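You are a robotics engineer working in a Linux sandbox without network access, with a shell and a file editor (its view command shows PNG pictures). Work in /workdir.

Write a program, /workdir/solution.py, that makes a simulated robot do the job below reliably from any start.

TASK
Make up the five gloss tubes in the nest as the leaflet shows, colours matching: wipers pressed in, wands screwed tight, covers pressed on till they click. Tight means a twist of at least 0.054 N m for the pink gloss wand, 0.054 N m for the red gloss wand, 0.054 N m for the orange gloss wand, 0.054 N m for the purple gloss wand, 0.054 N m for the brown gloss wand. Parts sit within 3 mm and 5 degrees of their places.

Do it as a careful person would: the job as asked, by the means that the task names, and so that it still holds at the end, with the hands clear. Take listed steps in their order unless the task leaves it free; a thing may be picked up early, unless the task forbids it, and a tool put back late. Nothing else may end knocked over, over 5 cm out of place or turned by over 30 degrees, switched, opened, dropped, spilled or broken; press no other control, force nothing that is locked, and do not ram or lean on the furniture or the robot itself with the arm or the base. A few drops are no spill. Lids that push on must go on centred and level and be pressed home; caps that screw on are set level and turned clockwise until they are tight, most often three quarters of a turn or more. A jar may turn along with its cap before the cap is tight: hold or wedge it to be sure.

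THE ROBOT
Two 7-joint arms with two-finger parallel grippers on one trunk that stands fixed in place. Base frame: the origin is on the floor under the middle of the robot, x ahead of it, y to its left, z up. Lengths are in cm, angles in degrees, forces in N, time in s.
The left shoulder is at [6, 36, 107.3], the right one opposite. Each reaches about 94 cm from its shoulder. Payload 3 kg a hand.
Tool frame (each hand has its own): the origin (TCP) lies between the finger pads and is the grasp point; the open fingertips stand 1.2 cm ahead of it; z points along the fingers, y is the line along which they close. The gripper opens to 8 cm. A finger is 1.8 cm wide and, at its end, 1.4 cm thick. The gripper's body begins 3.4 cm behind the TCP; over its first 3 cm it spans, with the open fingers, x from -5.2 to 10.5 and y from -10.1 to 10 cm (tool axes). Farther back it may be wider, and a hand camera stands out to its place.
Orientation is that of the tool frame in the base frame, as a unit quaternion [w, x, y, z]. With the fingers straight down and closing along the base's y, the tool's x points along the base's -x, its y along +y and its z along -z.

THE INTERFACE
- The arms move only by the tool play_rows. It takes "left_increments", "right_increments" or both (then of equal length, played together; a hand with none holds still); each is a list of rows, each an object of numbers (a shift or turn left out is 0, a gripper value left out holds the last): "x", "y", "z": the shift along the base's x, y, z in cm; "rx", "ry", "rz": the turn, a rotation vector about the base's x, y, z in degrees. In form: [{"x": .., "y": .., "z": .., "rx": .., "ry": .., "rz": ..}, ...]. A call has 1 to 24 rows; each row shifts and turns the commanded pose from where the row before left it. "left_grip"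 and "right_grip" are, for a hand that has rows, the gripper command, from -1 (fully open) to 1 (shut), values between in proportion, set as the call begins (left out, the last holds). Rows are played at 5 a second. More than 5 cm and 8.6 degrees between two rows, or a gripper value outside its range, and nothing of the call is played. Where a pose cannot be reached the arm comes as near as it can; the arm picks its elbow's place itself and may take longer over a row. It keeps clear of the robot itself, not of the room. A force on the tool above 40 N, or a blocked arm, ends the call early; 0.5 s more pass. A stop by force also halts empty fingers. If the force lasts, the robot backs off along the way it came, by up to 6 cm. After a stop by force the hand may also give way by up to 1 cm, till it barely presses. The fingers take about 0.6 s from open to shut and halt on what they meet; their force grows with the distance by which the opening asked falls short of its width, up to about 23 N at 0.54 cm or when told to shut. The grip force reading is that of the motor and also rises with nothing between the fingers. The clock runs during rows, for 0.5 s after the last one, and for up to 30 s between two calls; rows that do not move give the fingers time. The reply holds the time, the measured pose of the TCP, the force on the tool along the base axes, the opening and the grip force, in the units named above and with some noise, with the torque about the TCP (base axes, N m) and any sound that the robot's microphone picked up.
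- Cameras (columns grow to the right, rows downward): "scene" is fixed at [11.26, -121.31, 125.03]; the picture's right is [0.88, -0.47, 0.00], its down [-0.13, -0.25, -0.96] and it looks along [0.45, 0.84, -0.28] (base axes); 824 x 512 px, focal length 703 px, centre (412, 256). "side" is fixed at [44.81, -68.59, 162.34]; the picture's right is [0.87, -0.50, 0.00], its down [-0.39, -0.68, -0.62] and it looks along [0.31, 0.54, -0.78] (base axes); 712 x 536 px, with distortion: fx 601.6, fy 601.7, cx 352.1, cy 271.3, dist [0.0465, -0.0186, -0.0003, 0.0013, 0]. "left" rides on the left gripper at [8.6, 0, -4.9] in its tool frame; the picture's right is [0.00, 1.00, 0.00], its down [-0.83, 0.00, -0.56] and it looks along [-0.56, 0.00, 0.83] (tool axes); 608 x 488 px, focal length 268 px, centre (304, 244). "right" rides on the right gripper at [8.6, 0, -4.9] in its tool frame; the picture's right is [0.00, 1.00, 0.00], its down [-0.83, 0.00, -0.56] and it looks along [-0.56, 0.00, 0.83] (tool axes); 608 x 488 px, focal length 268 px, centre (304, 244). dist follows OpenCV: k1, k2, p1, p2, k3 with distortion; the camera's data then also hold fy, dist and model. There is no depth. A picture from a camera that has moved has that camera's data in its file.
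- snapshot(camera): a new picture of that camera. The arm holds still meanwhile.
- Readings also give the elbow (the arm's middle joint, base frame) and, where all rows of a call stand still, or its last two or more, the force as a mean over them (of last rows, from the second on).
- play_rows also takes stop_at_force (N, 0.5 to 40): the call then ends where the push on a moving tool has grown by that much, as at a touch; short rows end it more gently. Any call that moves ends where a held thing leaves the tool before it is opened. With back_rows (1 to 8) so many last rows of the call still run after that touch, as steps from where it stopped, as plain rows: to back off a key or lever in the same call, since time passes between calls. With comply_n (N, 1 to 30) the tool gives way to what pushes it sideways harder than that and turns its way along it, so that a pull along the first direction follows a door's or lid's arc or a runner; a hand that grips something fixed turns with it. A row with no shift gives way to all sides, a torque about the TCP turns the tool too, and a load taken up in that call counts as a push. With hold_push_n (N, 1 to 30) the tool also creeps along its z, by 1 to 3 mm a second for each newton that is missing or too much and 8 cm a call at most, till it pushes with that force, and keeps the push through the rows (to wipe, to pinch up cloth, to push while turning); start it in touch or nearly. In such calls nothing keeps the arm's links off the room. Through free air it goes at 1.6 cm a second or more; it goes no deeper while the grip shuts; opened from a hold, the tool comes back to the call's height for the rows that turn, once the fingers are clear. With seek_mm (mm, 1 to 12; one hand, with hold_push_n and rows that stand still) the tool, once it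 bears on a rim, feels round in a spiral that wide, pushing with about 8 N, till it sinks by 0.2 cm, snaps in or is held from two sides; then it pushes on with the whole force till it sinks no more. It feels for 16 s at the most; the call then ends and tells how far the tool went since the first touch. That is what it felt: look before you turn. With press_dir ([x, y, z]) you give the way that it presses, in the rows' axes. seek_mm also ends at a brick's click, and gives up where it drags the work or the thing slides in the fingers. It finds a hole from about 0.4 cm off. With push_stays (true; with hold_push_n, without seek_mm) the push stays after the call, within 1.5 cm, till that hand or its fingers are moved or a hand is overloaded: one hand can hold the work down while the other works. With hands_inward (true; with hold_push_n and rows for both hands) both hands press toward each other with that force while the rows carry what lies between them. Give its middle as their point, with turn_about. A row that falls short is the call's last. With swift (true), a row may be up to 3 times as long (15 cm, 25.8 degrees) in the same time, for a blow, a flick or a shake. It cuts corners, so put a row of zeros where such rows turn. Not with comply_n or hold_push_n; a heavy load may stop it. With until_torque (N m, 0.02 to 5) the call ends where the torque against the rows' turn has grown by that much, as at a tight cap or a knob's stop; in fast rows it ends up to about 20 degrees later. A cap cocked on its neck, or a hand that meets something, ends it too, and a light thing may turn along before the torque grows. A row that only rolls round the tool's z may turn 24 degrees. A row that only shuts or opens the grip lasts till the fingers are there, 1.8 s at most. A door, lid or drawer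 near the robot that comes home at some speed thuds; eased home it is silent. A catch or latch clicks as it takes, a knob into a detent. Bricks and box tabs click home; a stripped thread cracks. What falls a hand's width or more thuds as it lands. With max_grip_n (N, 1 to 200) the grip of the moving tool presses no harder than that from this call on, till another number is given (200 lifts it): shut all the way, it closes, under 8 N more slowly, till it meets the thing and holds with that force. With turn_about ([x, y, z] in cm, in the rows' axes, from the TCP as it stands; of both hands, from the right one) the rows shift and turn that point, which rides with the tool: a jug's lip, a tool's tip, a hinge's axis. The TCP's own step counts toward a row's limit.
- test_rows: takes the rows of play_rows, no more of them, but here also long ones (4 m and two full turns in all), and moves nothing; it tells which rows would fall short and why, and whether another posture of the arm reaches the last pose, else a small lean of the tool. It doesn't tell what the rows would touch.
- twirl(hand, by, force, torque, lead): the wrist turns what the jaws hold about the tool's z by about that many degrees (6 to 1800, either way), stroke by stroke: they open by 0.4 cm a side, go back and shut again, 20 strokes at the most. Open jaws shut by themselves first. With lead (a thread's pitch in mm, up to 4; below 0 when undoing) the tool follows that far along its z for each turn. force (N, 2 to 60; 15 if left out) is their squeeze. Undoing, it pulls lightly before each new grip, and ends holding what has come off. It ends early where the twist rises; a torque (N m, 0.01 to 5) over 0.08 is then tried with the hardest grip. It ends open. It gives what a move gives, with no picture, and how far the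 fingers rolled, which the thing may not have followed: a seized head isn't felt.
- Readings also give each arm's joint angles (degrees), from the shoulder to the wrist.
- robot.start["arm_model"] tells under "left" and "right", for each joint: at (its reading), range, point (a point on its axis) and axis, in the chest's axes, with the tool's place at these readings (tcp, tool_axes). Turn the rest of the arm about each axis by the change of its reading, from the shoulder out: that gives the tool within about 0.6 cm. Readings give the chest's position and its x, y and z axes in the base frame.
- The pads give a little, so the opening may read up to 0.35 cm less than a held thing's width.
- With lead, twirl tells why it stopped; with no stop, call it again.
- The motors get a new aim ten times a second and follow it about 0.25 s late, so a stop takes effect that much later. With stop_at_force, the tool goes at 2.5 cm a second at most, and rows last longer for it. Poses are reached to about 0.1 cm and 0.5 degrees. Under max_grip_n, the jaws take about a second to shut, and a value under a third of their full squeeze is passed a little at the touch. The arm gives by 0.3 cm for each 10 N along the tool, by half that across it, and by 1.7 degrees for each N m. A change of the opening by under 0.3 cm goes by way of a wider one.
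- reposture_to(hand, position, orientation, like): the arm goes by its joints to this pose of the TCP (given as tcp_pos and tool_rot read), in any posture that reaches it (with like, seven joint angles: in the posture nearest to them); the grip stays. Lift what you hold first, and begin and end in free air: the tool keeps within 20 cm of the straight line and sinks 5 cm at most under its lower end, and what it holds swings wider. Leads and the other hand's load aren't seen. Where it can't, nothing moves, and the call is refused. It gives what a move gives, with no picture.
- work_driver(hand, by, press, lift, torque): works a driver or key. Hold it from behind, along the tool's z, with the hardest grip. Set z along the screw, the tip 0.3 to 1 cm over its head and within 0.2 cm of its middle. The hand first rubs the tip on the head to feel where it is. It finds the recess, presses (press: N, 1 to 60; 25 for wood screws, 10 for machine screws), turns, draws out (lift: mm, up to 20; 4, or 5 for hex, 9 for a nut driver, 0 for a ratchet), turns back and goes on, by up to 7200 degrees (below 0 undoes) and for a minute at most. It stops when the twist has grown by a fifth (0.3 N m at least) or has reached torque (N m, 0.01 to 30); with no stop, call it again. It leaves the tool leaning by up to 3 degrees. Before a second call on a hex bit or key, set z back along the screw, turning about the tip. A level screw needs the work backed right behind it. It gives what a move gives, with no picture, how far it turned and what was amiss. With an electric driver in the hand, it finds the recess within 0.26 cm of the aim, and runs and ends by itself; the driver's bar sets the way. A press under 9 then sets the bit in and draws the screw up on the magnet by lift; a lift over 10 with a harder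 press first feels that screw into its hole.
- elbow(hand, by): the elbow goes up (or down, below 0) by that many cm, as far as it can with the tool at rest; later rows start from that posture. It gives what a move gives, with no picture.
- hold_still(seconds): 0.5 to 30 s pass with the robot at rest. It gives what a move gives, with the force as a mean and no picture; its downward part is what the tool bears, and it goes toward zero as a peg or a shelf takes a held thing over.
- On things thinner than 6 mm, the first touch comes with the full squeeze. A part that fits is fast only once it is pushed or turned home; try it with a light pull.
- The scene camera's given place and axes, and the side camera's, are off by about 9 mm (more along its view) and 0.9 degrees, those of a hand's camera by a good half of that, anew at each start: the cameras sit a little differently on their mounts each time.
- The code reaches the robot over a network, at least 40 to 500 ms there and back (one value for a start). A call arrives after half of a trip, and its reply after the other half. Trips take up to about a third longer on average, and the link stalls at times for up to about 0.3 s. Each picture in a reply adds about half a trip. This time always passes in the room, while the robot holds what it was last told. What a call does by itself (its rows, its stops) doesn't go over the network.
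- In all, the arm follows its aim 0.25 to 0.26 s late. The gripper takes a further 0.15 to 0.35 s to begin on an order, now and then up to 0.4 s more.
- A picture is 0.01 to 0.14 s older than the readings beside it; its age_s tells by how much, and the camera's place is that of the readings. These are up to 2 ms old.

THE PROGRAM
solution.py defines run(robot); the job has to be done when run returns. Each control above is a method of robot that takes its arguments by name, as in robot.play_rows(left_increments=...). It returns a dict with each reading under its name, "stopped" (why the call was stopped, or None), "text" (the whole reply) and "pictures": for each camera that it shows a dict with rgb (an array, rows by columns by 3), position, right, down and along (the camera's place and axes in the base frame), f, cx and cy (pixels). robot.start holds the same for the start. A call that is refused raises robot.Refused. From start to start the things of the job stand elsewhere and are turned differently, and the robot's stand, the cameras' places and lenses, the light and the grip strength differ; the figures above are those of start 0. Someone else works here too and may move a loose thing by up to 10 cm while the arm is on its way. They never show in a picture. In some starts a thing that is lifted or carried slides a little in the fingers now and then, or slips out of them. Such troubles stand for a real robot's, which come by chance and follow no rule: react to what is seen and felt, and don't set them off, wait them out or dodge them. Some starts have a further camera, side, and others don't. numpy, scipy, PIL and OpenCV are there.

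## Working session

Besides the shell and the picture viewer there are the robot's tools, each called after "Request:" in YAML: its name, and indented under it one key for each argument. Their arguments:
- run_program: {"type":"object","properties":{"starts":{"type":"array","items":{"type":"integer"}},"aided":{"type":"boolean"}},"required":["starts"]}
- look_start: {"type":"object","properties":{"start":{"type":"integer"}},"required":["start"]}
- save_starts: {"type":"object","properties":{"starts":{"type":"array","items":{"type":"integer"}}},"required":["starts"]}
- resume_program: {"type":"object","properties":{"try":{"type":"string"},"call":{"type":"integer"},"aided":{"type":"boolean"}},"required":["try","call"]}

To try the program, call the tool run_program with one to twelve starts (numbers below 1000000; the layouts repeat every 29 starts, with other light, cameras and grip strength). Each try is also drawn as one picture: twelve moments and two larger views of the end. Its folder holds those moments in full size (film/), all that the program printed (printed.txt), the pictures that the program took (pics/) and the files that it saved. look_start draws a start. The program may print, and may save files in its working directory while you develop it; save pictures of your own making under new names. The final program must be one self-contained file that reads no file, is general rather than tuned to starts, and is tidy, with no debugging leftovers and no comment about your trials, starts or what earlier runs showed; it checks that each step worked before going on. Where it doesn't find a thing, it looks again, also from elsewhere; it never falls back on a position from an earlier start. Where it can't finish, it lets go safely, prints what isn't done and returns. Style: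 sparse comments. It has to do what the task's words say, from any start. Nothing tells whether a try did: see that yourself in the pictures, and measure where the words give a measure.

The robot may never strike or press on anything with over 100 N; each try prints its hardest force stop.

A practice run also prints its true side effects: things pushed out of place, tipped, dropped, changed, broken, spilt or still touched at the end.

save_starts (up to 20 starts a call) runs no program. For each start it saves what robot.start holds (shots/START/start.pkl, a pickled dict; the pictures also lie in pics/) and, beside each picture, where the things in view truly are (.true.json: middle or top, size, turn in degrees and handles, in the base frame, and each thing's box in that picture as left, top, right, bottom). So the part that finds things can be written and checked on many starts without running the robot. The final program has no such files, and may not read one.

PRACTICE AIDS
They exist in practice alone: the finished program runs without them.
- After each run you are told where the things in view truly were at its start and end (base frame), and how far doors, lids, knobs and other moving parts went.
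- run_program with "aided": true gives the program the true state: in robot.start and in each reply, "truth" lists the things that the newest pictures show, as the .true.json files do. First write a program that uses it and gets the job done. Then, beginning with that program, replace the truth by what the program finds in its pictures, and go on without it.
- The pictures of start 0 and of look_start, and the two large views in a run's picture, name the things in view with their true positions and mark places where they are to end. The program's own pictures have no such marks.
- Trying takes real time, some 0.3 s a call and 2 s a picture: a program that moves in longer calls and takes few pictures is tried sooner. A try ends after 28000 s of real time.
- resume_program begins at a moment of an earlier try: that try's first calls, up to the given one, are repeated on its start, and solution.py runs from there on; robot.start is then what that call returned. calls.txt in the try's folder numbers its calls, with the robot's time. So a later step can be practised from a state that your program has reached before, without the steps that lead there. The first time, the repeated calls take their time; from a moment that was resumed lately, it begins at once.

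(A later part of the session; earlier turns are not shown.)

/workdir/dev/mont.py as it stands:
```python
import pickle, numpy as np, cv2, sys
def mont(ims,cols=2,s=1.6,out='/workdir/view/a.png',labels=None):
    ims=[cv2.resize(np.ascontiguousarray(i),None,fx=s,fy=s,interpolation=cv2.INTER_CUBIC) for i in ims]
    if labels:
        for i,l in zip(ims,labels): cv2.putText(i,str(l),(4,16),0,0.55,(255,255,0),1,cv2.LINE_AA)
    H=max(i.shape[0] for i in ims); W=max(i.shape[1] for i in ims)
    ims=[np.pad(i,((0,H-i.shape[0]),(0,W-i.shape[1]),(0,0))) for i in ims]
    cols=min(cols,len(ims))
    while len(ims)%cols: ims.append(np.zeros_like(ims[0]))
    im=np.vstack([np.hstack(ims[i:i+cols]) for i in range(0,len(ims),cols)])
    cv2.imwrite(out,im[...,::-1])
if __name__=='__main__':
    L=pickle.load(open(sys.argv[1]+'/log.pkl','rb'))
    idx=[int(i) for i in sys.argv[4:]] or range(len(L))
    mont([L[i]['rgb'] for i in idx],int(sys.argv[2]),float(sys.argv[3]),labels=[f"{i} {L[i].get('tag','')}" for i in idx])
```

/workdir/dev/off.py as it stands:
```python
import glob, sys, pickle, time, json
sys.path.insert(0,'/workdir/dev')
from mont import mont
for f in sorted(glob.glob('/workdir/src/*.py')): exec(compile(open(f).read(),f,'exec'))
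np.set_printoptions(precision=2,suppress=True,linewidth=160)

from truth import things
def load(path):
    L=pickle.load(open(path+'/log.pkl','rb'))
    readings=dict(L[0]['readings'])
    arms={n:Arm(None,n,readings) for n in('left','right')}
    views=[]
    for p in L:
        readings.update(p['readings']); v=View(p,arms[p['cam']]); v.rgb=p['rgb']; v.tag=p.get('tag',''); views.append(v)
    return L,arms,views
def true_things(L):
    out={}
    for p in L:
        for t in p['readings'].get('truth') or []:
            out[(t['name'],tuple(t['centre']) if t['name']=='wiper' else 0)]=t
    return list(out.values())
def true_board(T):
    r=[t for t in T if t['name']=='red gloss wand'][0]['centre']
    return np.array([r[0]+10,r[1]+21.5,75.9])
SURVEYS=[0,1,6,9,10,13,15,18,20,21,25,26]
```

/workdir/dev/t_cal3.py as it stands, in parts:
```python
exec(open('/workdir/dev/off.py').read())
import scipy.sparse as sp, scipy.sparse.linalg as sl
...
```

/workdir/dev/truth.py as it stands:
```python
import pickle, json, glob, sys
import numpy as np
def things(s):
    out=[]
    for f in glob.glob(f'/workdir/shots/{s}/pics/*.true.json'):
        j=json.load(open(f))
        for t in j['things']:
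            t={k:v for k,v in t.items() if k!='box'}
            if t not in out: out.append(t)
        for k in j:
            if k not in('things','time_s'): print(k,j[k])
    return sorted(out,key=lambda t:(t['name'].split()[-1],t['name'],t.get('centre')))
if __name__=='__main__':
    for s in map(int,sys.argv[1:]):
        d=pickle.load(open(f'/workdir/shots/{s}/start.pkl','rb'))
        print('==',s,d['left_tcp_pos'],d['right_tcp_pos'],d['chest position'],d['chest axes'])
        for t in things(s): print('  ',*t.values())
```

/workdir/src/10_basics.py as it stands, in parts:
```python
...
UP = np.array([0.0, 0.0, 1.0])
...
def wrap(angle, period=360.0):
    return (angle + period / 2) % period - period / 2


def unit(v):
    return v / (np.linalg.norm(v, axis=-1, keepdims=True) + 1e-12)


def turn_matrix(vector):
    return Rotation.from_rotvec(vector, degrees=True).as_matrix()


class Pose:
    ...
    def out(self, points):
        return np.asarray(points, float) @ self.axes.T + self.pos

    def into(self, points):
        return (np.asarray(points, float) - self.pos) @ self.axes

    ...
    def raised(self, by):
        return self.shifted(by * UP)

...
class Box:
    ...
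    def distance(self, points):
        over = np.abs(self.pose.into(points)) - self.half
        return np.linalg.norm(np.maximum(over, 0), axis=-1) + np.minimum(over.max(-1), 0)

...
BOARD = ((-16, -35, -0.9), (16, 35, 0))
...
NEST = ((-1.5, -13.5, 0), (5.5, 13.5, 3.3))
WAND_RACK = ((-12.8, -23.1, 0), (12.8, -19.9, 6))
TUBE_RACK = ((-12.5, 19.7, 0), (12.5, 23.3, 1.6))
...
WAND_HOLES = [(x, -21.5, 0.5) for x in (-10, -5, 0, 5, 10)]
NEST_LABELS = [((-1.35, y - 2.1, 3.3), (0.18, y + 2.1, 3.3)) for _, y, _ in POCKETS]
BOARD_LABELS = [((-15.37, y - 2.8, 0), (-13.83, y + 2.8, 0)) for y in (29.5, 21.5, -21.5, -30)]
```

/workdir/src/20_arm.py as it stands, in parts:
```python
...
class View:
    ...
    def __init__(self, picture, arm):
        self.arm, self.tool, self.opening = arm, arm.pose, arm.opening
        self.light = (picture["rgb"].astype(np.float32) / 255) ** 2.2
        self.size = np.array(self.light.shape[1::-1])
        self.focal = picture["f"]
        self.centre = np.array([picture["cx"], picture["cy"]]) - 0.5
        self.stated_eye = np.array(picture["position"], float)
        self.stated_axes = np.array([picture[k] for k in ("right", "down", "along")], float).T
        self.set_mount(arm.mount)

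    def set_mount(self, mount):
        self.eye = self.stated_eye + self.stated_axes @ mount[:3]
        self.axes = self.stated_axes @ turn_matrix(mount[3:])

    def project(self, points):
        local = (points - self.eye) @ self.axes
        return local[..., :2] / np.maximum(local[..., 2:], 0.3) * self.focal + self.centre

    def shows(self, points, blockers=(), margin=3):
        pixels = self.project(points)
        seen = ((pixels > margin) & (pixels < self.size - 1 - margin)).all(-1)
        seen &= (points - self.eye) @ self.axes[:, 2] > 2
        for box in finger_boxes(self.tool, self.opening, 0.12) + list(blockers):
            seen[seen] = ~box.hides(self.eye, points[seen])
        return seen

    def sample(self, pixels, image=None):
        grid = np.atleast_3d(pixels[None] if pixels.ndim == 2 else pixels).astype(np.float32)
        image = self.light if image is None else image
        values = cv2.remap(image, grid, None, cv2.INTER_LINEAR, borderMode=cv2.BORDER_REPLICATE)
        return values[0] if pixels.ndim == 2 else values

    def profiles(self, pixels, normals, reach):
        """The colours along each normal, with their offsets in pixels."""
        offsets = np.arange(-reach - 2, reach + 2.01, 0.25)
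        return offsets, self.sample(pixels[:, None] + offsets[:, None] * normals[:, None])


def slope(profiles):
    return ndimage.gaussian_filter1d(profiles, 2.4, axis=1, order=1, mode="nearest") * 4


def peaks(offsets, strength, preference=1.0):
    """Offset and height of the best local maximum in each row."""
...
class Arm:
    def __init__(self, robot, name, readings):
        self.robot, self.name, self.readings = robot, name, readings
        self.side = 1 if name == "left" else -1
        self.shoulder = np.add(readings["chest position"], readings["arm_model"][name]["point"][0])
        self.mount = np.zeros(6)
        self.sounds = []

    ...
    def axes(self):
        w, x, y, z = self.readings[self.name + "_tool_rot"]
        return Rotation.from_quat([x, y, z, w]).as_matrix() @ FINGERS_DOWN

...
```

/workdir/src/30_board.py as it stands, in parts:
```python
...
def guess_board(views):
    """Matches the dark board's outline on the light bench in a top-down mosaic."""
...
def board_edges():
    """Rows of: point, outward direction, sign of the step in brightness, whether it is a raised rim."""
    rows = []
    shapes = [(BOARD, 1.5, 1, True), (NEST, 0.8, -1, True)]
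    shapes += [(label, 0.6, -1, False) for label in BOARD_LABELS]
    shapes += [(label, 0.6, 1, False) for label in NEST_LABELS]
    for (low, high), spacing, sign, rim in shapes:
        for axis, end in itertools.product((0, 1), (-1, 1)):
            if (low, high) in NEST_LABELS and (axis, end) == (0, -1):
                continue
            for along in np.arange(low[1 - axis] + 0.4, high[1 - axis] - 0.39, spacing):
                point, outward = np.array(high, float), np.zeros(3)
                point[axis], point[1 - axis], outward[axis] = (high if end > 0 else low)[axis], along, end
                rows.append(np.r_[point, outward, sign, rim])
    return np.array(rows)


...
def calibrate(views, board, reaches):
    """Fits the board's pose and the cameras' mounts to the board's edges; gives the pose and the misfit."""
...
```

View /workdir/view/a.png

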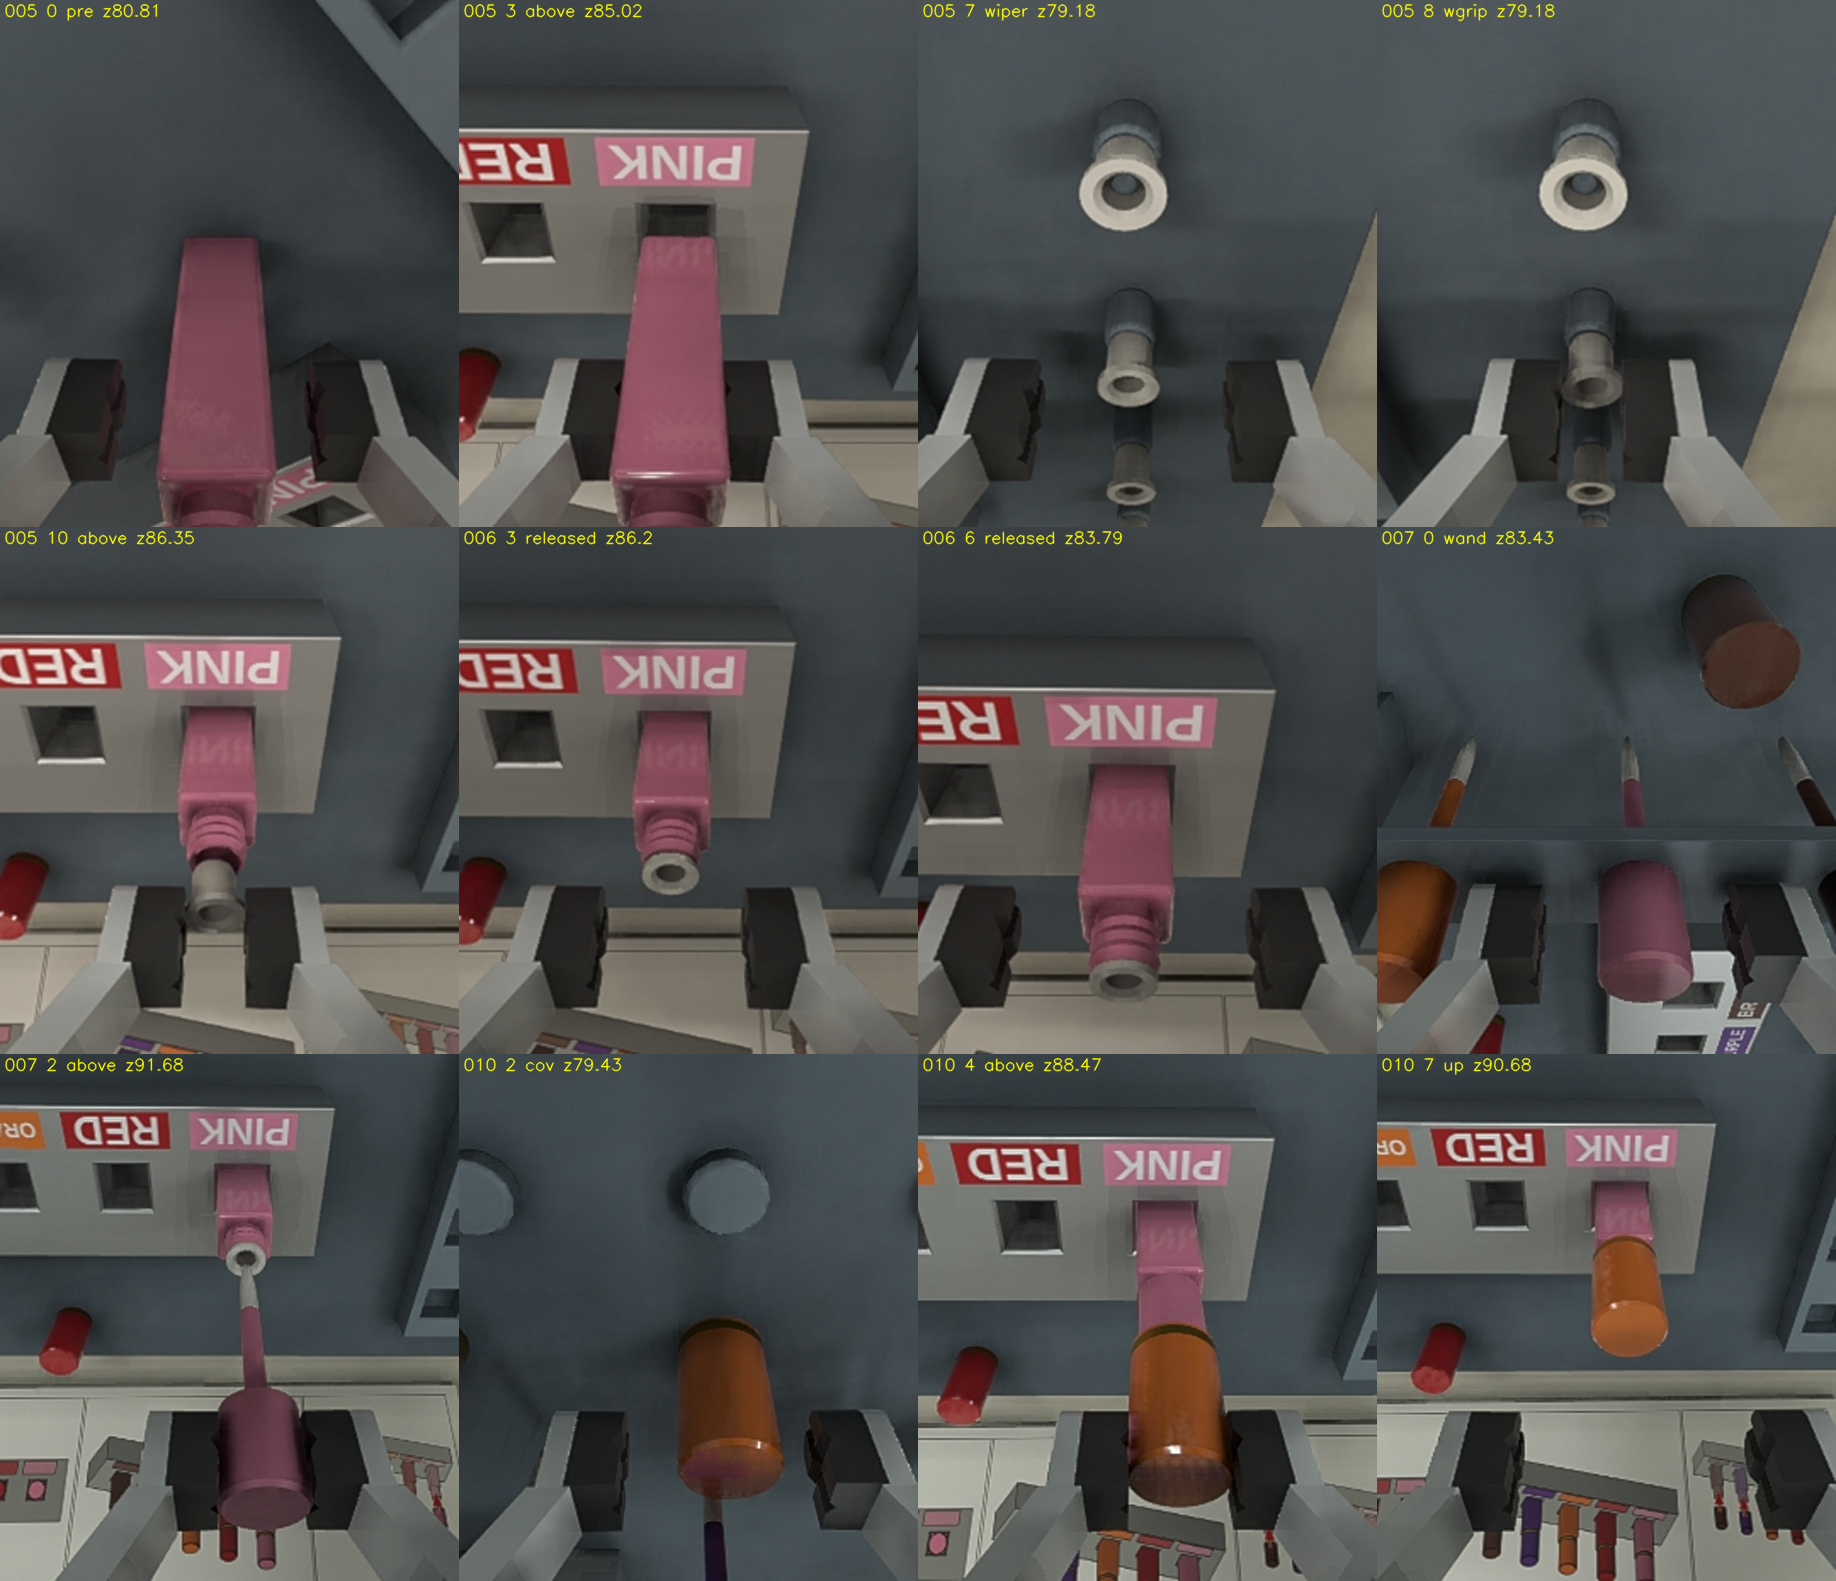

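```bash
cd /workdir && python3 - <<'E'
import re
s=open('src/10_basics.py').read()
s=s.replace("NEST_LABELS = [((-1.35, y - 2.1, 3.3), (0.18, y + 2.1, 3.3))","NEST_LABELS = [((-1.35, y - 2.1, 3.3), (0.19, y + 2.1, 3.3))")
s=s.replace("[((-15.37, y - 2.8, 0), (-13.83, y + 2.8, 0))","[((-15.27, y - 2.76, 0), (-13.75, y + 2.76, 0.1))")
open('src/10_basics.py','w').write(s)
s=open('src/30_board.py').read()
s=s.replace("rows.append(np.r_[point, outward, sign, rim])","rows.append(np.r_[point - 0.05 * rim * UP, outward, sign, rim])")
open('src/30_board.py','w').write(s)
E
cat > src/15_parts.py <<'E'


# ---------------------------------------------------------------- the parts
# A part's frame has its origin at the end that goes down, and z along its axis.

def prism(ring, low, high):
    return np.array([(x, y, z) for z in (low, high) for x, y in ring])


def cylinder(radius, low, high):
    return prism([(radius * math.cos(a), radius * math.sin(a)) for a in np.arange(24) * math.pi / 12], low, high)


def square_bar(half, bevel, low, high):
    corner = ((half, half - bevel), (half - bevel, half))
    return prism([(sx * x, sy * y) for sx in (-1, 1) for sy in (-1, 1) for x, y in corner], low, high)


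@dataclass(eq=False)
class Kind:
    name: str
    solids: list  # convex, the one that is gripped first
    width: float
    length: float
    seat: float  # height of its origin over the tube's foot when fitted

    @property
    def middle(self):
        return self.solids[0].mean(0)


TUBE = Kind("tube", [square_bar(1.0, 0.1, 0, 6.2), cylinder(0.68, 6.2, 7.4)], 2.0, 7.4, 0.0)
WIPER = Kind("wiper", [cylinder(0.65, 1.0, 1.15), cylinder(0.47, 0, 1.0)], 1.3, 1.15, 6.4)
WAND = Kind("wand", [cylinder(0.9, 5.5, 7.6), cylinder(0.2, 1.4, 5.5)], 1.8, 7.6, 0.7)
COVER = Kind("cover", [cylinder(1.08, 0, 3.4)], 2.16, 3.4, 6.2)
COLOURS = ("pink", "red", "orange", "purple", "brown")
E
cat >> dev/off.py <<'E'
KINDS={k.name:k for k in(TUBE,WIPER,WAND,COVER)}
def true_pose(t):
    k=KINDS[t['name'].split()[-1]]
    p=Pose(t['centre'],t['yaw'],t['tilt']); return k,Pose(p.out((0,0,-k.length/2)),p.yaw,p.lean)
def prepared(s):
    L,arms,views=load(f'/workdir/runs/011_start{s}')
    b,m=calibrate(views,guess_board(views[:2]),[3,2,1.2,.6,.25,.12,.08])
    return L,arms,views,b
E
cat > dev/t_col.py <<'E'
exec(open('/workdir/dev/off.py').read())
D=[]
for s in SURVEYS:
    L,arms,views,b=prepared(s); T=true_things(L)
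    line=f'{s} {(b.pos-true_board(T)).round(2)}'
    for a in arms.values():
        vs=[v for v in views if v.arm is a]
        def med(P,q=50):
            P=b.out(P); C=np.concatenate([v.sample(v.project(P))[v.shows(P,[Box(b,*NEST),Box(b,*WAND_RACK)])] for v in vs]); return np.percentile(C,q,axis=0)
        nest=med([(4.4,y,3.31) for y in range(-12,13)]); board=med([(x,y,0.01) for x in(-10,-8,10,12) for y in range(-15,16,3)]); table=med([(-18,y,-.89) for y in range(-30,31,3)])
        line+=f' | nest {nest.round(2)} board {(board/nest).round(2)} table {(table/nest).round(2)}'
        for t in T:
            if t['tilt']>3: continue
            k,p=true_pose(t)
            for v in vs:
                if not v.shows(p.out(k.solids[0]),[Box(b,*NEST),Box(b,*WAND_RACK)] if k is not WAND else []).all(): continue
                m=np.zeros(v.light.shape[:2],np.uint8); cv2.fillConvexPoly(m,cv2.convexHull(v.project(p.out(k.solids[0])).astype(np.int32)),1)
                m=cv2.erode(m,np.ones((4,4)))>0
                if m.sum()>40: D.append((s,t['name'],(v.light[m]/nest)[np.random.randint(m.sum(),size=60)]))
        for nm,P in(('board x',[(x,y,0.01) for x in range(-14,15,2) for y in range(-34,35,2)]),('table x',[(x,y,-.89) for x in range(-19,5,2) for y in (-44,-42,-40,-38,38,40,42,44)])):
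            P=b.out(P)
            for v in vs: D.append((s,nm,v.sample(v.project(P))[v.shows(P)][::4]/nest))
    print(line)
pickle.dump(D,open('/workdir/dev/col.pkl','wb'))
cols=dict(pink=(255,130,200),red=(255,0,0),orange=(255,150,0),purple=(160,60,255),brown=(150,90,50),wiper=(255,255,255),board=(0,200,255),table=(0,255,0))
im=np.zeros((600,1600,3),np.uint8)
for s,n,C in D:
    if not len(C): continue
    hsv=cv2.cvtColor(C[None].astype(np.float32),cv2.COLOR_RGB2HSV)[0]
    h=wrap(hsv[:,0]+60); c=cols[n.split()[0]]
    X=((h+180)/360*799).astype(int); im[(599-hsv[:,1]*599).astype(int),X]=c
    im[np.clip(150-np.log(hsv[:,2]*hsv[:,1]+1e-4)*80,0,599).astype(int),X+800]=c
for h in range(-240,121,20): 
    x=int((h+240)/360*799)
    for o in(0,800): cv2.putText(im,str(h),(x+o-10,12),0,.35,(255,255,255))
cv2.imwrite('/workdir/view/a.png',im[...,::-1])
E
python3 dev/t_col.py
```

```text
0 [ 0.04  0.08 -0.09] | nest [0.14 0.13 0.11] board [0.35 0.45 0.56] table [2.03 1.94 1.73] | nest [0.15 0.16 0.14] board [0.32 0.41 0.54] table [1.54 1.48 1.33]
1 [-0.01  0.04 -0.06] | nest [0.24 0.24 0.21] board [0.32 0.41 0.51] table [1.6  1.54 1.37] | nest [0.28 0.26 0.23] board [0.31 0.39 0.48] table [1.7  1.62 1.41]
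6 [-0.01 -0.03 -0.05] | nest [0.15 0.15 0.12] board [0.35 0.43 0.53] table [1.85 1.72 1.53] | nest [0.12 0.11 0.1 ] board [0.37 0.43 0.55] table [2.06 1.89 1.67]
9 [ 0.01  0.03 -0.08] | nest [0.18 0.18 0.17] board [0.34 0.42 0.52] table [1.84 1.76 1.59] | nest [0.1 0.1 0.1] board [0.4  0.5  0.64] table [2.91 2.87 2.59]
10 [-0.02  0.   -0.06] | nest [0.26 0.22 0.19] board [0.28 0.35 0.43] table [1.35 1.26 1.1 ] | nest [0.12 0.1  0.09] board [0.39 0.49 0.65] table [2.59 2.49 2.25]
13 [-0.02 -0.01 -0.09] | nest [0.16 0.13 0.12] board [0.34 0.41 0.5 ] table [2.22 2.11 1.86] | nest [0.14 0.13 0.12] board [0.36 0.43 0.55] table [2.16 2.06 1.85]
15 [ 0.02  0.03 -0.04] | nest [0.26 0.28 0.28] board [0.32 0.37 0.46] table [1.63 1.56 1.37] | nest [0.36 0.36 0.35] board [0.27 0.31 0.38] table [1.32 1.26 1.14]
18 [-0.02  0.05 -0.06] | nest [0.28 0.24 0.19] board [0.34 0.44 0.55] table [1.64 1.55 1.43] | nest [0.27 0.23 0.18] board [0.33 0.41 0.51] table [1.79 1.69 1.57]
20 [-0.01  0.03 -0.05] | nest [0.23 0.22 0.2 ] board [0.27 0.34 0.43] table [1.29 1.23 1.09] | nest [0.15 0.14 0.12] board [0.38 0.47 0.61] table [2.17 2.03 1.86]
21 [-0.03  0.02 -0.09] | nest [0.17 0.16 0.16] board [0.31 0.39 0.49] table [1.81 1.76 1.56] | nest [0.17 0.17 0.16] board [0.29 0.36 0.44] table [1.82 1.76 1.51]
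25 [ 0.01  0.04 -0.08] | nest [0.17 0.18 0.17] board [0.32 0.39 0.49] table [1.75 1.7  1.5 ] | nest [0.26 0.23 0.21] board [0.33 0.39 0.49] table [1.84 1.77 1.56]
26 [0.02 0.04 0.02] | nest [0.19 0.18 0.16] board [0.25 0.32 0.39] table [1.45 1.38 1.18] | nest [0.11 0.12 0.11] board [0.38 0.49 0.62] table [2.43 2.28 2.03]
```

View /workdir/view/a.png

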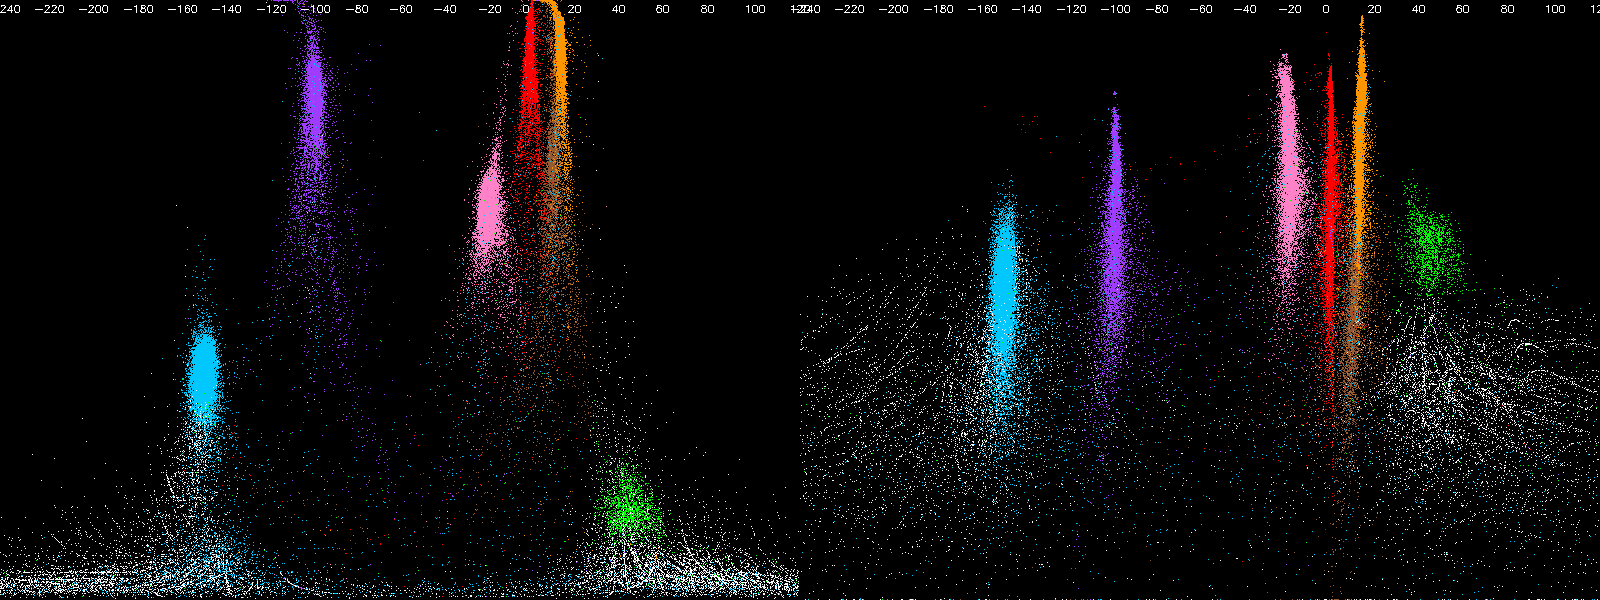

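```bash
cd /workdir && cat > dev/t_cov.py <<'E'
exec(open('/workdir/dev/off.py').read())
ims=[];lab=[]
for s in (0,1,9,18,20,25):
    L,arms,views,b=prepared(s); T=true_things(L)
    C=[t['centre'] for t in T if t['tilt']>30 and 'cover' in t['name']]
    if s==18: C.append((73,-34.5,76.5))
    for c in C:
        c=np.array(c,float)
        vs=sorted([v for v in views if v.shows(c[None],[Box(b,*WAND_RACK)],26)[0]],key=lambda v:np.linalg.norm(v.eye-c))[:7]
        for v in (vs*7)[:7]:
            u,w=v.project(c).astype(int); ims.append(v.rgb[w-26:w+26,u-26:u+26]); lab.append(f'{s} {np.linalg.norm(v.eye-c):.0f}')
mont(ims,7,4,labels=lab)
E
python3 dev/t_cov.py
```

```text
(no output)
```

View /workdir/view/a.png

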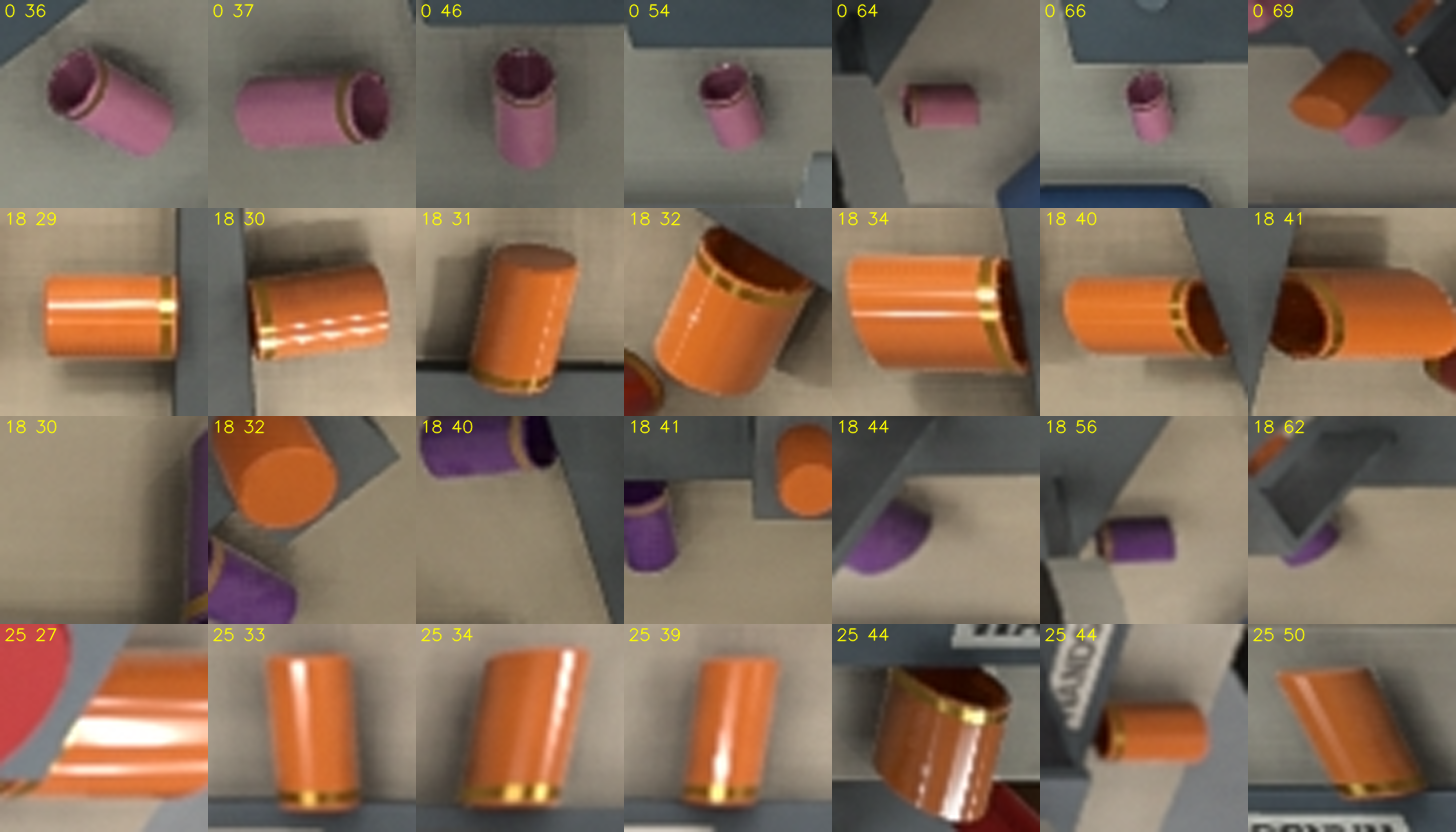

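```bash
cd /workdir && python3 - <<'E'
s=open('src/20_arm.py').read()
s=s.replace("""        self.set_mount(arm.mount)

""","""        self.masks = {}
        self.set_mount(arm.mount)

""",1)
s=s.replace('''    def profiles(self, pixels, normals, reach):
        """The colours along each normal, with their offsets in pixels."""
        offsets = np.arange(-reach - 2, reach + 2.01, 0.25)
        return offsets, self.sample(pixels[:, None] + offsets[:, None] * normals[:, None])
''','''    def profiles(self, pixels, normals, reach, image=None):
        """The values along each normal, with their offsets in pixels."""
        offsets = np.arange(-reach - 2, reach + 2.01, 0.25)
        return offsets, self.sample(pixels[:, None] + offsets[:, None] * normals[:, None], image)

    def mask(self, colour):
        """How much each pixel looks like the colour, from 0 to 1."""
        if colour not in self.masks:
            balanced = cv2.GaussianBlur(self.light, (3, 3), 0.6) / self.arm.white + 0.004
            hue, saturation, value = cv2.split(cv2.cvtColor(balanced.astype(np.float32), cv2.COLOR_RGB2HSV))
            if colour == "white":
                self.masks[colour] = ramp(saturation, 0.33, 0.2) * ramp(value, 0.2, 0.5)
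            else:
                middle, spread = HUES[colour]
                self.masks[colour] = ramp(np.abs(wrap(hue - middle)), 1.3 * spread, 0.8 * spread) * ramp(saturation, 0.22, 0.42)
        return self.masks[colour]
''')
s=s.replace("self.mount = np.zeros(6)\n","self.mount, self.white = np.zeros(6), np.ones(3)\n")
open('src/20_arm.py','w').write(s)
s=open('src/10_basics.py').read()
s=s.replace('''def turn_matrix(''','''def ramp(values, zero, one):
    return np.clip((values - zero) / (one - zero), 0, 1)


def turn_matrix(''')
open('src/10_basics.py','w').write(s)
s=open('src/15_parts.py').read()
s=s.replace('''COLOURS = ("pink", "red", "orange", "purple", "brown")
''','''HUES = {"pink": (-20, 12), "red": (0, 7), "orange": (17, 10), "purple": (-98, 25), "brown": (12, 8)}


@dataclass(eq=False)
class Part:
    kind: Kind
    colour: str
    pose: Pose = None  # None while its place is not known

    def __str__(self):
        return f"{self.colour} {self.kind.name}"

    @property
    def middle(self):
        return self.pose.out(self.kind.middle)

    def boxes(self, grow=0.0):
        return [Box(self.pose, solid.min(0) - grow, solid.max(0) + grow) for solid in self.kind.solids]
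''')
open('src/15_parts.py','w').write(s)
E
cat > src/40_find.py <<'E'


# ---------------------------------------------------------------- finding the parts

def balance_white(views, board):
    spots = board.out([(x, y, 0.01) for x in (-12, -8, 9, 13) for y in range(-34, 35, 2)])
    for arm in {view.arm for view in views}:
        colours = [view.sample(view.project(spots))[view.shows(spots)] for view in views if view.arm is arm]
        arm.white = np.median(np.concatenate(colours), 0) / BOARD_TINT


def outline(view, kind, pose, blockers):
    """The visible outline: points in the part's frame, their pixels and outward normals."""
    hulls, pieces = [], []
    for solid in kind.solids:
        pixels = view.project(pose.out(solid))
        order = cv2.convexHull(pixels.astype(np.float32), returnPoints=False)[:, 0]
        sides = np.roll(pixels[order], -1, 0) - pixels[order]
        hulls.append((solid[order], pixels[order], sides, unit(sides[:, ::-1] * (1, -1))))
    for corners, pixels, sides, normals in hulls:
        run = np.r_[0, np.cumsum(np.linalg.norm(sides, axis=1))]
        spacing = max(2.0, run[-1] / 120)
        share, index = np.modf(np.interp(np.arange(spacing / 2, run[-1], spacing), run, np.arange(len(run))))
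        share, index = share[:, None], index.astype(int)
        piece = np.c_[corners[index] * (1 - share) + np.roll(corners, -1, 0)[index] * share,
                      pixels[index] + sides[index] * share, normals[index]]
        for _, others, _, facing in hulls:
            if others is not pixels:
                piece = piece[(((piece[:, 3:5] + piece[:, 5:])[:, None] - others) * facing).sum(2).max(1) > 0]
        pieces.append(piece)
    rows = np.concatenate(pieces)
    points = pose.out(rows[:, :3])
    rows = rows[view.shows(points + 0.3 * unit(view.eye - points), blockers)]
    return rows[:, :3], rows[:, 3:5], rows[:, 5:]


def best_views(views, point, blockers, count=8):
    around = point + 0.9 * np.r_[np.eye(3), -np.eye(3)]
    views = [view for view in views if view.shows(around, blockers).sum() >= 3]
    return sorted(views, key=lambda view: np.linalg.norm(view.eye - point))[:count]


def agreement(part, views, blockers, slack=0.15):
    """The share of the outline that has the part's colour on its inside only."""
    steps = [np.zeros(4)]
    for view in views:
        _, pixels, normals = outline(view, part.kind, part.pose, blockers)
        if len(pixels):
            reach = normals * max(1.5, slack * view.focal / np.linalg.norm(view.eye - part.middle))
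            mask = view.mask(part.colour)
            steps.append(view.sample(pixels - reach, mask) - view.sample(pixels + reach, mask))
    return float(np.concatenate(steps).mean())


def measure_outline(view, part, blockers, reach_cm):
    points, pixels, normals = outline(view, part.kind, part.pose, blockers)
    if not len(points):
        return points, pixels, normals
    reach = math.ceil(max(1.5, reach_cm * view.focal / np.linalg.norm(view.eye - part.middle)))
    offsets, colours = view.profiles(pixels, normals, reach)
    mask = view.profiles(pixels, normals, reach, view.mask(part.colour))[1]
    step = np.clip(np.roll(mask, 8, 1) - np.roll(mask, -8, 1), 0, 1)
    strength = np.linalg.norm(slope(colours), axis=2)
    found, height, index = peaks(offsets, strength, step ** 2 / (1 + (offsets / reach) ** 2))
    clear = (height > 0) & (step[np.arange(len(step)), index] > 0.4)
    return points[clear], (pixels + found[:, None] * normals)[clear], normals[clear]


def fit_part(part, views, blockers, freedom, reaches=(0.7, 0.35, 0.15)):
    """The part, moved onto its outlines; freedom's rows are likely changes of x, y, z, yaw and lean."""
    start, amounts = np.r_[part.pose.pos, part.pose.yaw, part.pose.lean], np.zeros(len(freedom))

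    def moved(amounts):
        values = start + amounts @ freedom
        return replace(part, pose=Pose(values[:3], *values[3:]))

    def misfit(amounts, measured):
        pose = moved(amounts).pose
        return np.concatenate([((view.project(pose.out(points)) - pixels) * normals).sum(1)
                               for view, (points, pixels, normals) in zip(views, measured)])

    for reach in reaches:
        measured = [measure_outline(view, moved(amounts), blockers, reach) for view in views]
        for _ in range(4):
            errors = misfit(amounts, measured)
            slopes = np.array([misfit(amounts + 0.01 * row, measured) - errors for row in np.eye(len(freedom))]) / 0.01
            weighted = slopes / (1 + (errors / (0.4 + 4 * reach)) ** 2)
            amounts = amounts - np.linalg.solve(weighted @ slopes.T + 4 * np.eye(len(freedom)), weighted @ errors + 4 * amounts)
    return moved(amounts)


def freedom_of(part):
    if abs(part.pose.axes[2, 2]) > 0.999:
        return np.diag([1.0, 1.0, 0.02, 20.0 * (part.kind is TUBE), 0.0])[:4]
    return np.diag([1.0, 1.0, 0.5, 20.0, 10.0])


def band_end_down(part, views, blockers):
    """The cover, turned end for end if its gold band is at the other end."""
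    ring = cylinder(part.kind.width / 2, 0.27, part.kind.length - 0.27)
    points, facing = part.pose.out(ring), unit(ring * (1, 1, 0)) @ part.pose.axes.T
    lead = 0.0
    for view in views:
        seen = view.shows(points, blockers) & ((unit(view.eye - points) * facing).sum(1) > 0.35)
        colours = view.sample(view.project(points)) / view.arm.white
        yellow = ((colours[:, 1] - colours[:, 2]) / (colours.sum(1) + 0.02)).reshape(2, -1)
        lead += ((yellow[0] - yellow[1]) * seen.reshape(2, -1).all(0)).sum()
    if lead > -0.3:
        return part
    return replace(part, pose=Pose(part.pose.out(part.kind.length * UP), part.pose.yaw + 180, 180 - part.pose.lean))


def coloured_lumps(views, colour, board, blockers, known):
    """Lumps of space that have the colour in nearly every view, without the known boxes."""
    cell = 0.5
    grid = np.stack(np.meshgrid(*(np.arange(a, b, cell) for a, b in zip(*SEARCH)), indexing="ij"), -1)
    points = board.out(grid.reshape(len(grid), -1, 3)).astype(np.float32)
    hits = sum(cv2.remap(view.mask(colour), view.project(points).astype(np.float32), None, cv2.INTER_NEAREST) for view in views)
    index = np.flatnonzero(hits > 1.9)
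    points = points.reshape(-1, 3)[index]
    yes, votes = np.zeros(len(points)), np.zeros(len(points))
    for view in views:
        seen = np.flatnonzero(view.shows(points, blockers))
        columns, rows = np.round(view.project(points[seen])).astype(int).T
        mine = view.mask(colour)[rows, columns]
        others = np.max([view.mask(other)[rows, columns] for other in HUES if other != colour], 0)
        yes[seen] += mine
        votes[seen] += mine + (1 - mine) * (1 - 0.8 * others)
    solid = (yes > 1.9) & (yes > 0.66 * votes)
    for box in list(blockers) + known:
        solid[solid] = box.distance(points[solid]) > 0.3
    volume = np.zeros(grid.shape[:3], bool)
    volume.flat[index[solid]] = True
    labels, count = ndimage.label(volume)
    lumps = [points[labels.flat[index] == k + 1] for k in range(count)]
    return sorted((lump for lump in lumps if len(lump) * cell ** 3 > 1.5), key=len, reverse=True)[:8]


def poses_for(kind, lump, ground):
    """The ways a part of this kind could stand, lie or lean in the lump."""
    middle = lump.mean(0)
    axis = np.linalg.eigh(np.cov(lump.T))[1][:, 2]
    turns = [(yaw, 0) for yaw in ((0, 30, 60) if kind is TUBE else (0,))]
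    if kind is TUBE:
        turns += [(math.degrees(math.atan2(y, x)), math.degrees(math.acos(z))) for x, y, z in (axis, -axis) if abs(z) < 0.98]
    else:
        turns += [(yaw, 90) for yaw in range(0, 180 if kind is COVER else 360, 20)] + [(0, 180)] * (kind is not COVER)
    poses = []
    for yaw, lean in turns:
        pose = Pose(Pose(middle, yaw, lean).out(-kind.middle), yaw, lean)
        sunk = ground(middle) - pose.out(kind.solids[0])[:, 2].min()
        poses.append(pose.raised(sunk) if abs(sunk) < 1.2 else pose)
    return poses


def explain(part, lump, views, blockers, ground):
    """The part's best fit to the lump, and how well it agrees with the pictures."""
    views = best_views(views, lump.mean(0), blockers)
    guesses = [replace(part, pose=pose) for pose in poses_for(part.kind, lump, ground)]
    guesses.sort(key=lambda guess: -agreement(guess, views[:4], blockers, 0.45))
    fits = [fit_part(guess, views, blockers, freedom_of(guess)) for guess in guesses[:3]]
    score, best = max(((agreement(fit, views, blockers) + 0.04 * (fit.pose.lean == 0), fit) for fit in fits), key=lambda pair: pair[0])
    return score, band_end_down(best, views, blockers) if part.kind is COVER else best
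E
cat >> src/10_basics.py <<'E'
SEARCH = ((-21, -53, -0.5), (34, 53, 10))
BOARD_TINT = (0.33, 0.41, 0.51)
E
cat > dev/t_find.py <<'E'
exec(open('/workdir/dev/off.py').read())
for s in map(int,sys.argv[1:]):
    L,arms,views,b=prepared(s); T={t['name']:t for t in true_things(L)}
    balance_white(views,b)
    leaf=Box(Pose(b.out((19.3,0,-.9)),b.yaw,30),(0,-16,0),(1,25.5,32))
    bl=[Box(b,*x) for x in(BOARD,NEST,WAND_RACK,TUBE_RACK)]+[leaf]
    def ground(p):
        q=b.into(p); return b.pos[2]+max([-.9]+[hi[2] for lo,hi in(BOARD,NEST,WAND_RACK,TUBE_RACK) if (q[:2]>lo[:2]).all() and (q[:2]<hi[:2]).all() and q[2]>hi[2]])
    t=time.time(); print('==',s)
    for c in HUES:
        t1=time.time(); lumps=coloured_lumps(views,c,b,bl,[]); t1=time.time()-t1
        for lump in lumps:
            R=[explain(Part(k,c),lump,views,bl,ground) for k in(TUBE,WAND,COVER)]
            sc,p=max(R,key=lambda a:a[0]); 
            vs=best_views(views,p.middle,bl); ch=np.concatenate([np.ptp(v.sample(v.project(lump))/v.arm.white,axis=1) for v in vs])
            tt=T.get(str(p)); e=''
            if tt: e=f"err {p.pose.out(UP*p.kind.length/2)-tt['centre']} yaw {wrap(p.pose.yaw-tt['yaw'],90) if p.kind is TUBE else 0:.1f} tilt {tt['tilt']}"
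            print(f'{str(p):13s} n={len(lump)}',np.array([r[0] for r in R]),b.into(p.pose.pos).round(1),f'{p.pose.yaw:.0f} {p.pose.lean:.1f} ch {np.percentile(ch,75):.2f}',e)
    print('time',round(time.time()-t,1),round(t1,1))
E
python3 dev/t_find.py 18 6
```

```text
== 18
pink tube     n=325 [0.77 0.22 0.49] [-5.9 37.1 -0.9] -24 0.0 ch 0.86 
pink cover    n=183 [0.38 0.46 0.92] [  9.7 -34.5   0. ] 0 0.0 ch 1.40 err [ 0.01  0.07 -0.06] yaw 0.0 tilt 0
pink wand     n=62 [0.34 1.01 0.32] [  5.  -21.5   0.5] 0 0.0 ch 1.41 
red tube      n=365 [0.82 0.24 0.43] [-1.7 16.7  0. ] 34 0.0 ch 0.75 
red cover     n=158 [0.27 0.31 0.6 ] [-12.1 -41.3  -0.9] 0 0.0 ch 1.66 err [-0.04 -0.   -0.07] yaw 0.0 tilt 0
red wand      n=64 [0.15 0.98 0.33] [-10.  -21.5   0.5] 0 0.0 ch 1.49 
red wand      n=13 [0.1  0.1  0.08] [-17.2  27.5  -2.8] 0 0.0 ch 0.21 
orange tube   n=849 [0.13 0.12 0.13] [-17.3 -52.3   1.6] 24 35.4 ch 1.35 
orange tube   n=546 [0.42 0.1  0.15] [16.1 11.5 -0.1] -0 51.7 ch 2.43 
orange tube   n=239 [0.5  0.28 0.32] [-17.5  27.9  -0.9] 73 0.0 ch 0.26 
orange cover  n=204 [0.31 0.44 0.89] [ 13.7 -40.   -0.9] 0 0.0 ch 0.31 err [23.88 -3.22  0.53] yaw 0.0 tilt 90
orange cover  n=181 [0.2  0.17 0.47] [-10.2 -35.    0.3] 270 90.9 ch 2.47 err [ 0.02  0.08 -0.03] yaw 0.0 tilt 90
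orange wand   n=90 [0.18 0.95 0.45] [ 10.  -21.5   0.5] 0 0.0 ch 1.93 
orange wand   n=47 [0.13 0.69 0.18] [ -0.  -21.5   0.5] 0 0.0 ch 0.35 
orange cover  n=25 [0.21 0.16 0.35] [-0.7 -1.4  4.1] 90 90.1 ch 1.73 err [ 9.49 37.02  3.81] yaw 0.0 tilt 90
purple tube   n=327 [0.77 0.18 0.34] [-13.7  24.    0. ] 51 0.0 ch 0.44 
purple cover  n=143 [0.26 0.22 0.81] [ 16.1 -27.    0.2] 7 89.5 ch 0.65 
purple wand   n=70 [0.16 0.95 0.33] [ -5.  -21.5   0.5] 0 0.0 ch 0.95 
purple cover  n=16 [0.19 0.22 0.3 ] [-0.7 -6.8  4.2] 90 90.8 ch 0.74 
brown tube    n=507 [0.65 0.1  0.23] [16.1 11.5 -0. ] -0 52.1 ch 2.47 
brown tube    n=248 [0.45 0.31 0.31] [-17.5  27.9  -0.9] 72 0.0 ch 0.25 
brown cover   n=196 [0.21 0.47 0.64] [ 13.7 -40.   -0.9] 0 0.0 ch 0.31 
brown cover   n=167 [0.23 0.21 0.72] [-10.1 -35.    0.3] 269 90.8 ch 2.50 
brown wand    n=91 [0.19 0.96 0.47] [ 10.  -21.5   0.5] 0 0.0 ch 1.93 
brown wand    n=49 [0.13 0.8  0.21] [  0.  -21.5   0.5] 0 0.0 ch 0.35 
brown cover   n=26 [0.22 0.19 0.35] [-0.7 -1.4  4.1] 90 90.1 ch 1.74 
brown tube    n=16 [0.2  0.16 0.15] [-12.1 -41.2  -2.8] -11 0.0 ch 0.65 
time 13.4 0.6
== 6
pink tube     n=318 [0.69 0.21 0.44] [-8.4 37.4  0.2] 110 91.0 ch 1.84 
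pink cover    n=145 [0.31 0.51 0.86] [-14.7  -0.4   0. ] 0 0.0 ch 1.50 err [-0.01 -0.02 -0.03] yaw 0.0 tilt 0
pink wand     n=63 [0.15 1.   0.32] [  5.  -21.5   0.5] 0 0.0 ch 1.84 
red tube      n=360 [0.77 0.18 0.39] [-11.8  10.7   0. ] 8 0.0 ch 0.68 
red cover     n=157 [0.27 0.46 0.83] [12.6 -5.   0. ] 0 0.0 ch 1.24 err [-0.01 -0.02 -0.03] yaw 0.0 tilt 0
red wand      n=59 [0.16 0.93 0.25] [-10.  -21.5   0.5] 0 0.0 ch 1.68 
orange wand   n=1103 [0.1  0.14 0.1 ] [-22.  -54.9   5.1] 17 85.9 ch 1.50 
orange tube   n=410 [0.94 0.13 0.3 ] [-5.6  4.   0. ] 86 0.0 ch 1.18 
orange tube   n=284 [0.52 0.25 0.41] [-18.   24.8  -0.9] 54 0.0 ch 0.20 
orange cover  n=186 [0.34 0.39 0.84] [  4.5 -26.1   3.4] 180 180.0 ch 2.29 err [ 0.01  0.01 -0.04] yaw 0.0 tilt 0
orange wand   n=87 [0.19 0.92 0.43] [ 10.  -21.5   0.5] 0 0.0 ch 2.52 
orange cover  n=67 [0.12 0.46 0.49] [ -7.2 -26.3   0. ] 0 0.0 ch 0.37 err [-11.7   -0.2   -0.04] yaw 0.0 tilt 0
orange wand   n=48 [0.11 0.68 0.17] [  0.  -21.5   0.5] 0 0.0 ch 0.39 
orange wand   n=25 [0.15 0.27 0.25] [ 26.8 -12.9   4.6] 137 88.5 ch 1.09 
purple tube   n=336 [0.86 0.25 0.4 ] [-14.1  -7.    0. ] 31 0.0 ch 0.35 
purple cover  n=146 [0.28 0.36 0.81] [-9.8 -9.  -0. ] 0 0.0 ch 0.90 
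purple wand   n=66 [0.18 0.96 0.32] [ -5.  -21.5   0.5] 0 0.0 ch 0.93 
brown tube    n=422 [0.93 0.12 0.31] [-5.6  4.   0. ] 86 0.0 ch 1.17 
brown tube    n=271 [0.38 0.25 0.3 ] [-18.   24.8  -0.9] 54 0.0 ch 0.20 
brown cover   n=186 [0.35 0.32 0.81] [  4.5 -26.1   3.4] 180 180.0 ch 2.29 
brown wand    n=87 [0.2  0.95 0.43] [ 10.  -21.5   0.5] 0 0.0 ch 2.52 
brown cover   n=78 [0.12 0.46 0.52] [ -7.2 -26.3   0. ] 0 0.0 ch 0.37 
brown wand    n=49 [0.13 0.75 0.19] [  0.  -21.5   0.5] 0 0.0 ch 0.39 
brown cover   n=26 [0.11 0.23 0.24] [22.8 -8.9  4.6] 152 75.3 ch 1.06 
brown cover   n=24 [0.17 0.23 0.33] [-0.3  1.5  3.3] 262 74.6 ch 1.86 
time 12.8 0.5
```

```bash
cd /workdir && cat > dev/t_mask.py <<'E'
exec(open('/workdir/dev/off.py').read())
ims=[];lab=[]
for s,c,col in ((6,(-18,24.8,2.5),'brown'),(6,(-7.2,-26.3,1.7),'brown'),(18,(-12.1,-41.3,.8),'red'),(18,(18.7,11.5,2),'orange')):
    L,arms,views,b=prepared(s); balance_white(views,b)
    c=b.out(c); R=32
    vs=sorted([v for v in views if v.shows(c[None],[Box(b,*WAND_RACK)],R)[0]],key=lambda v:np.linalg.norm(v.eye-c))[:8]
    for k in range(2):
      for v in (vs*8)[:8]:
        u,w=v.project(c).astype(int); im=v.rgb if k==0 else np.dstack([v.mask(col)*255]*3).astype(np.uint8)
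        ims.append(im[w-R:w+R,u-R:u+R]); hsv=cv2.cvtColor((v.light[w-1:w+2,u-1:u+2].mean((0,1))/v.arm.white)[None,None].astype(np.float32),cv2.COLOR_RGB2HSV)[0,0]; lab.append(f'{hsv[0]:.0f} {hsv[1]:.2f} {hsv[2]:.2f}' if k else '')
mont(ims,8,2.6,labels=lab)
E
python3 dev/t_mask.py
```

```text
(no output)
```

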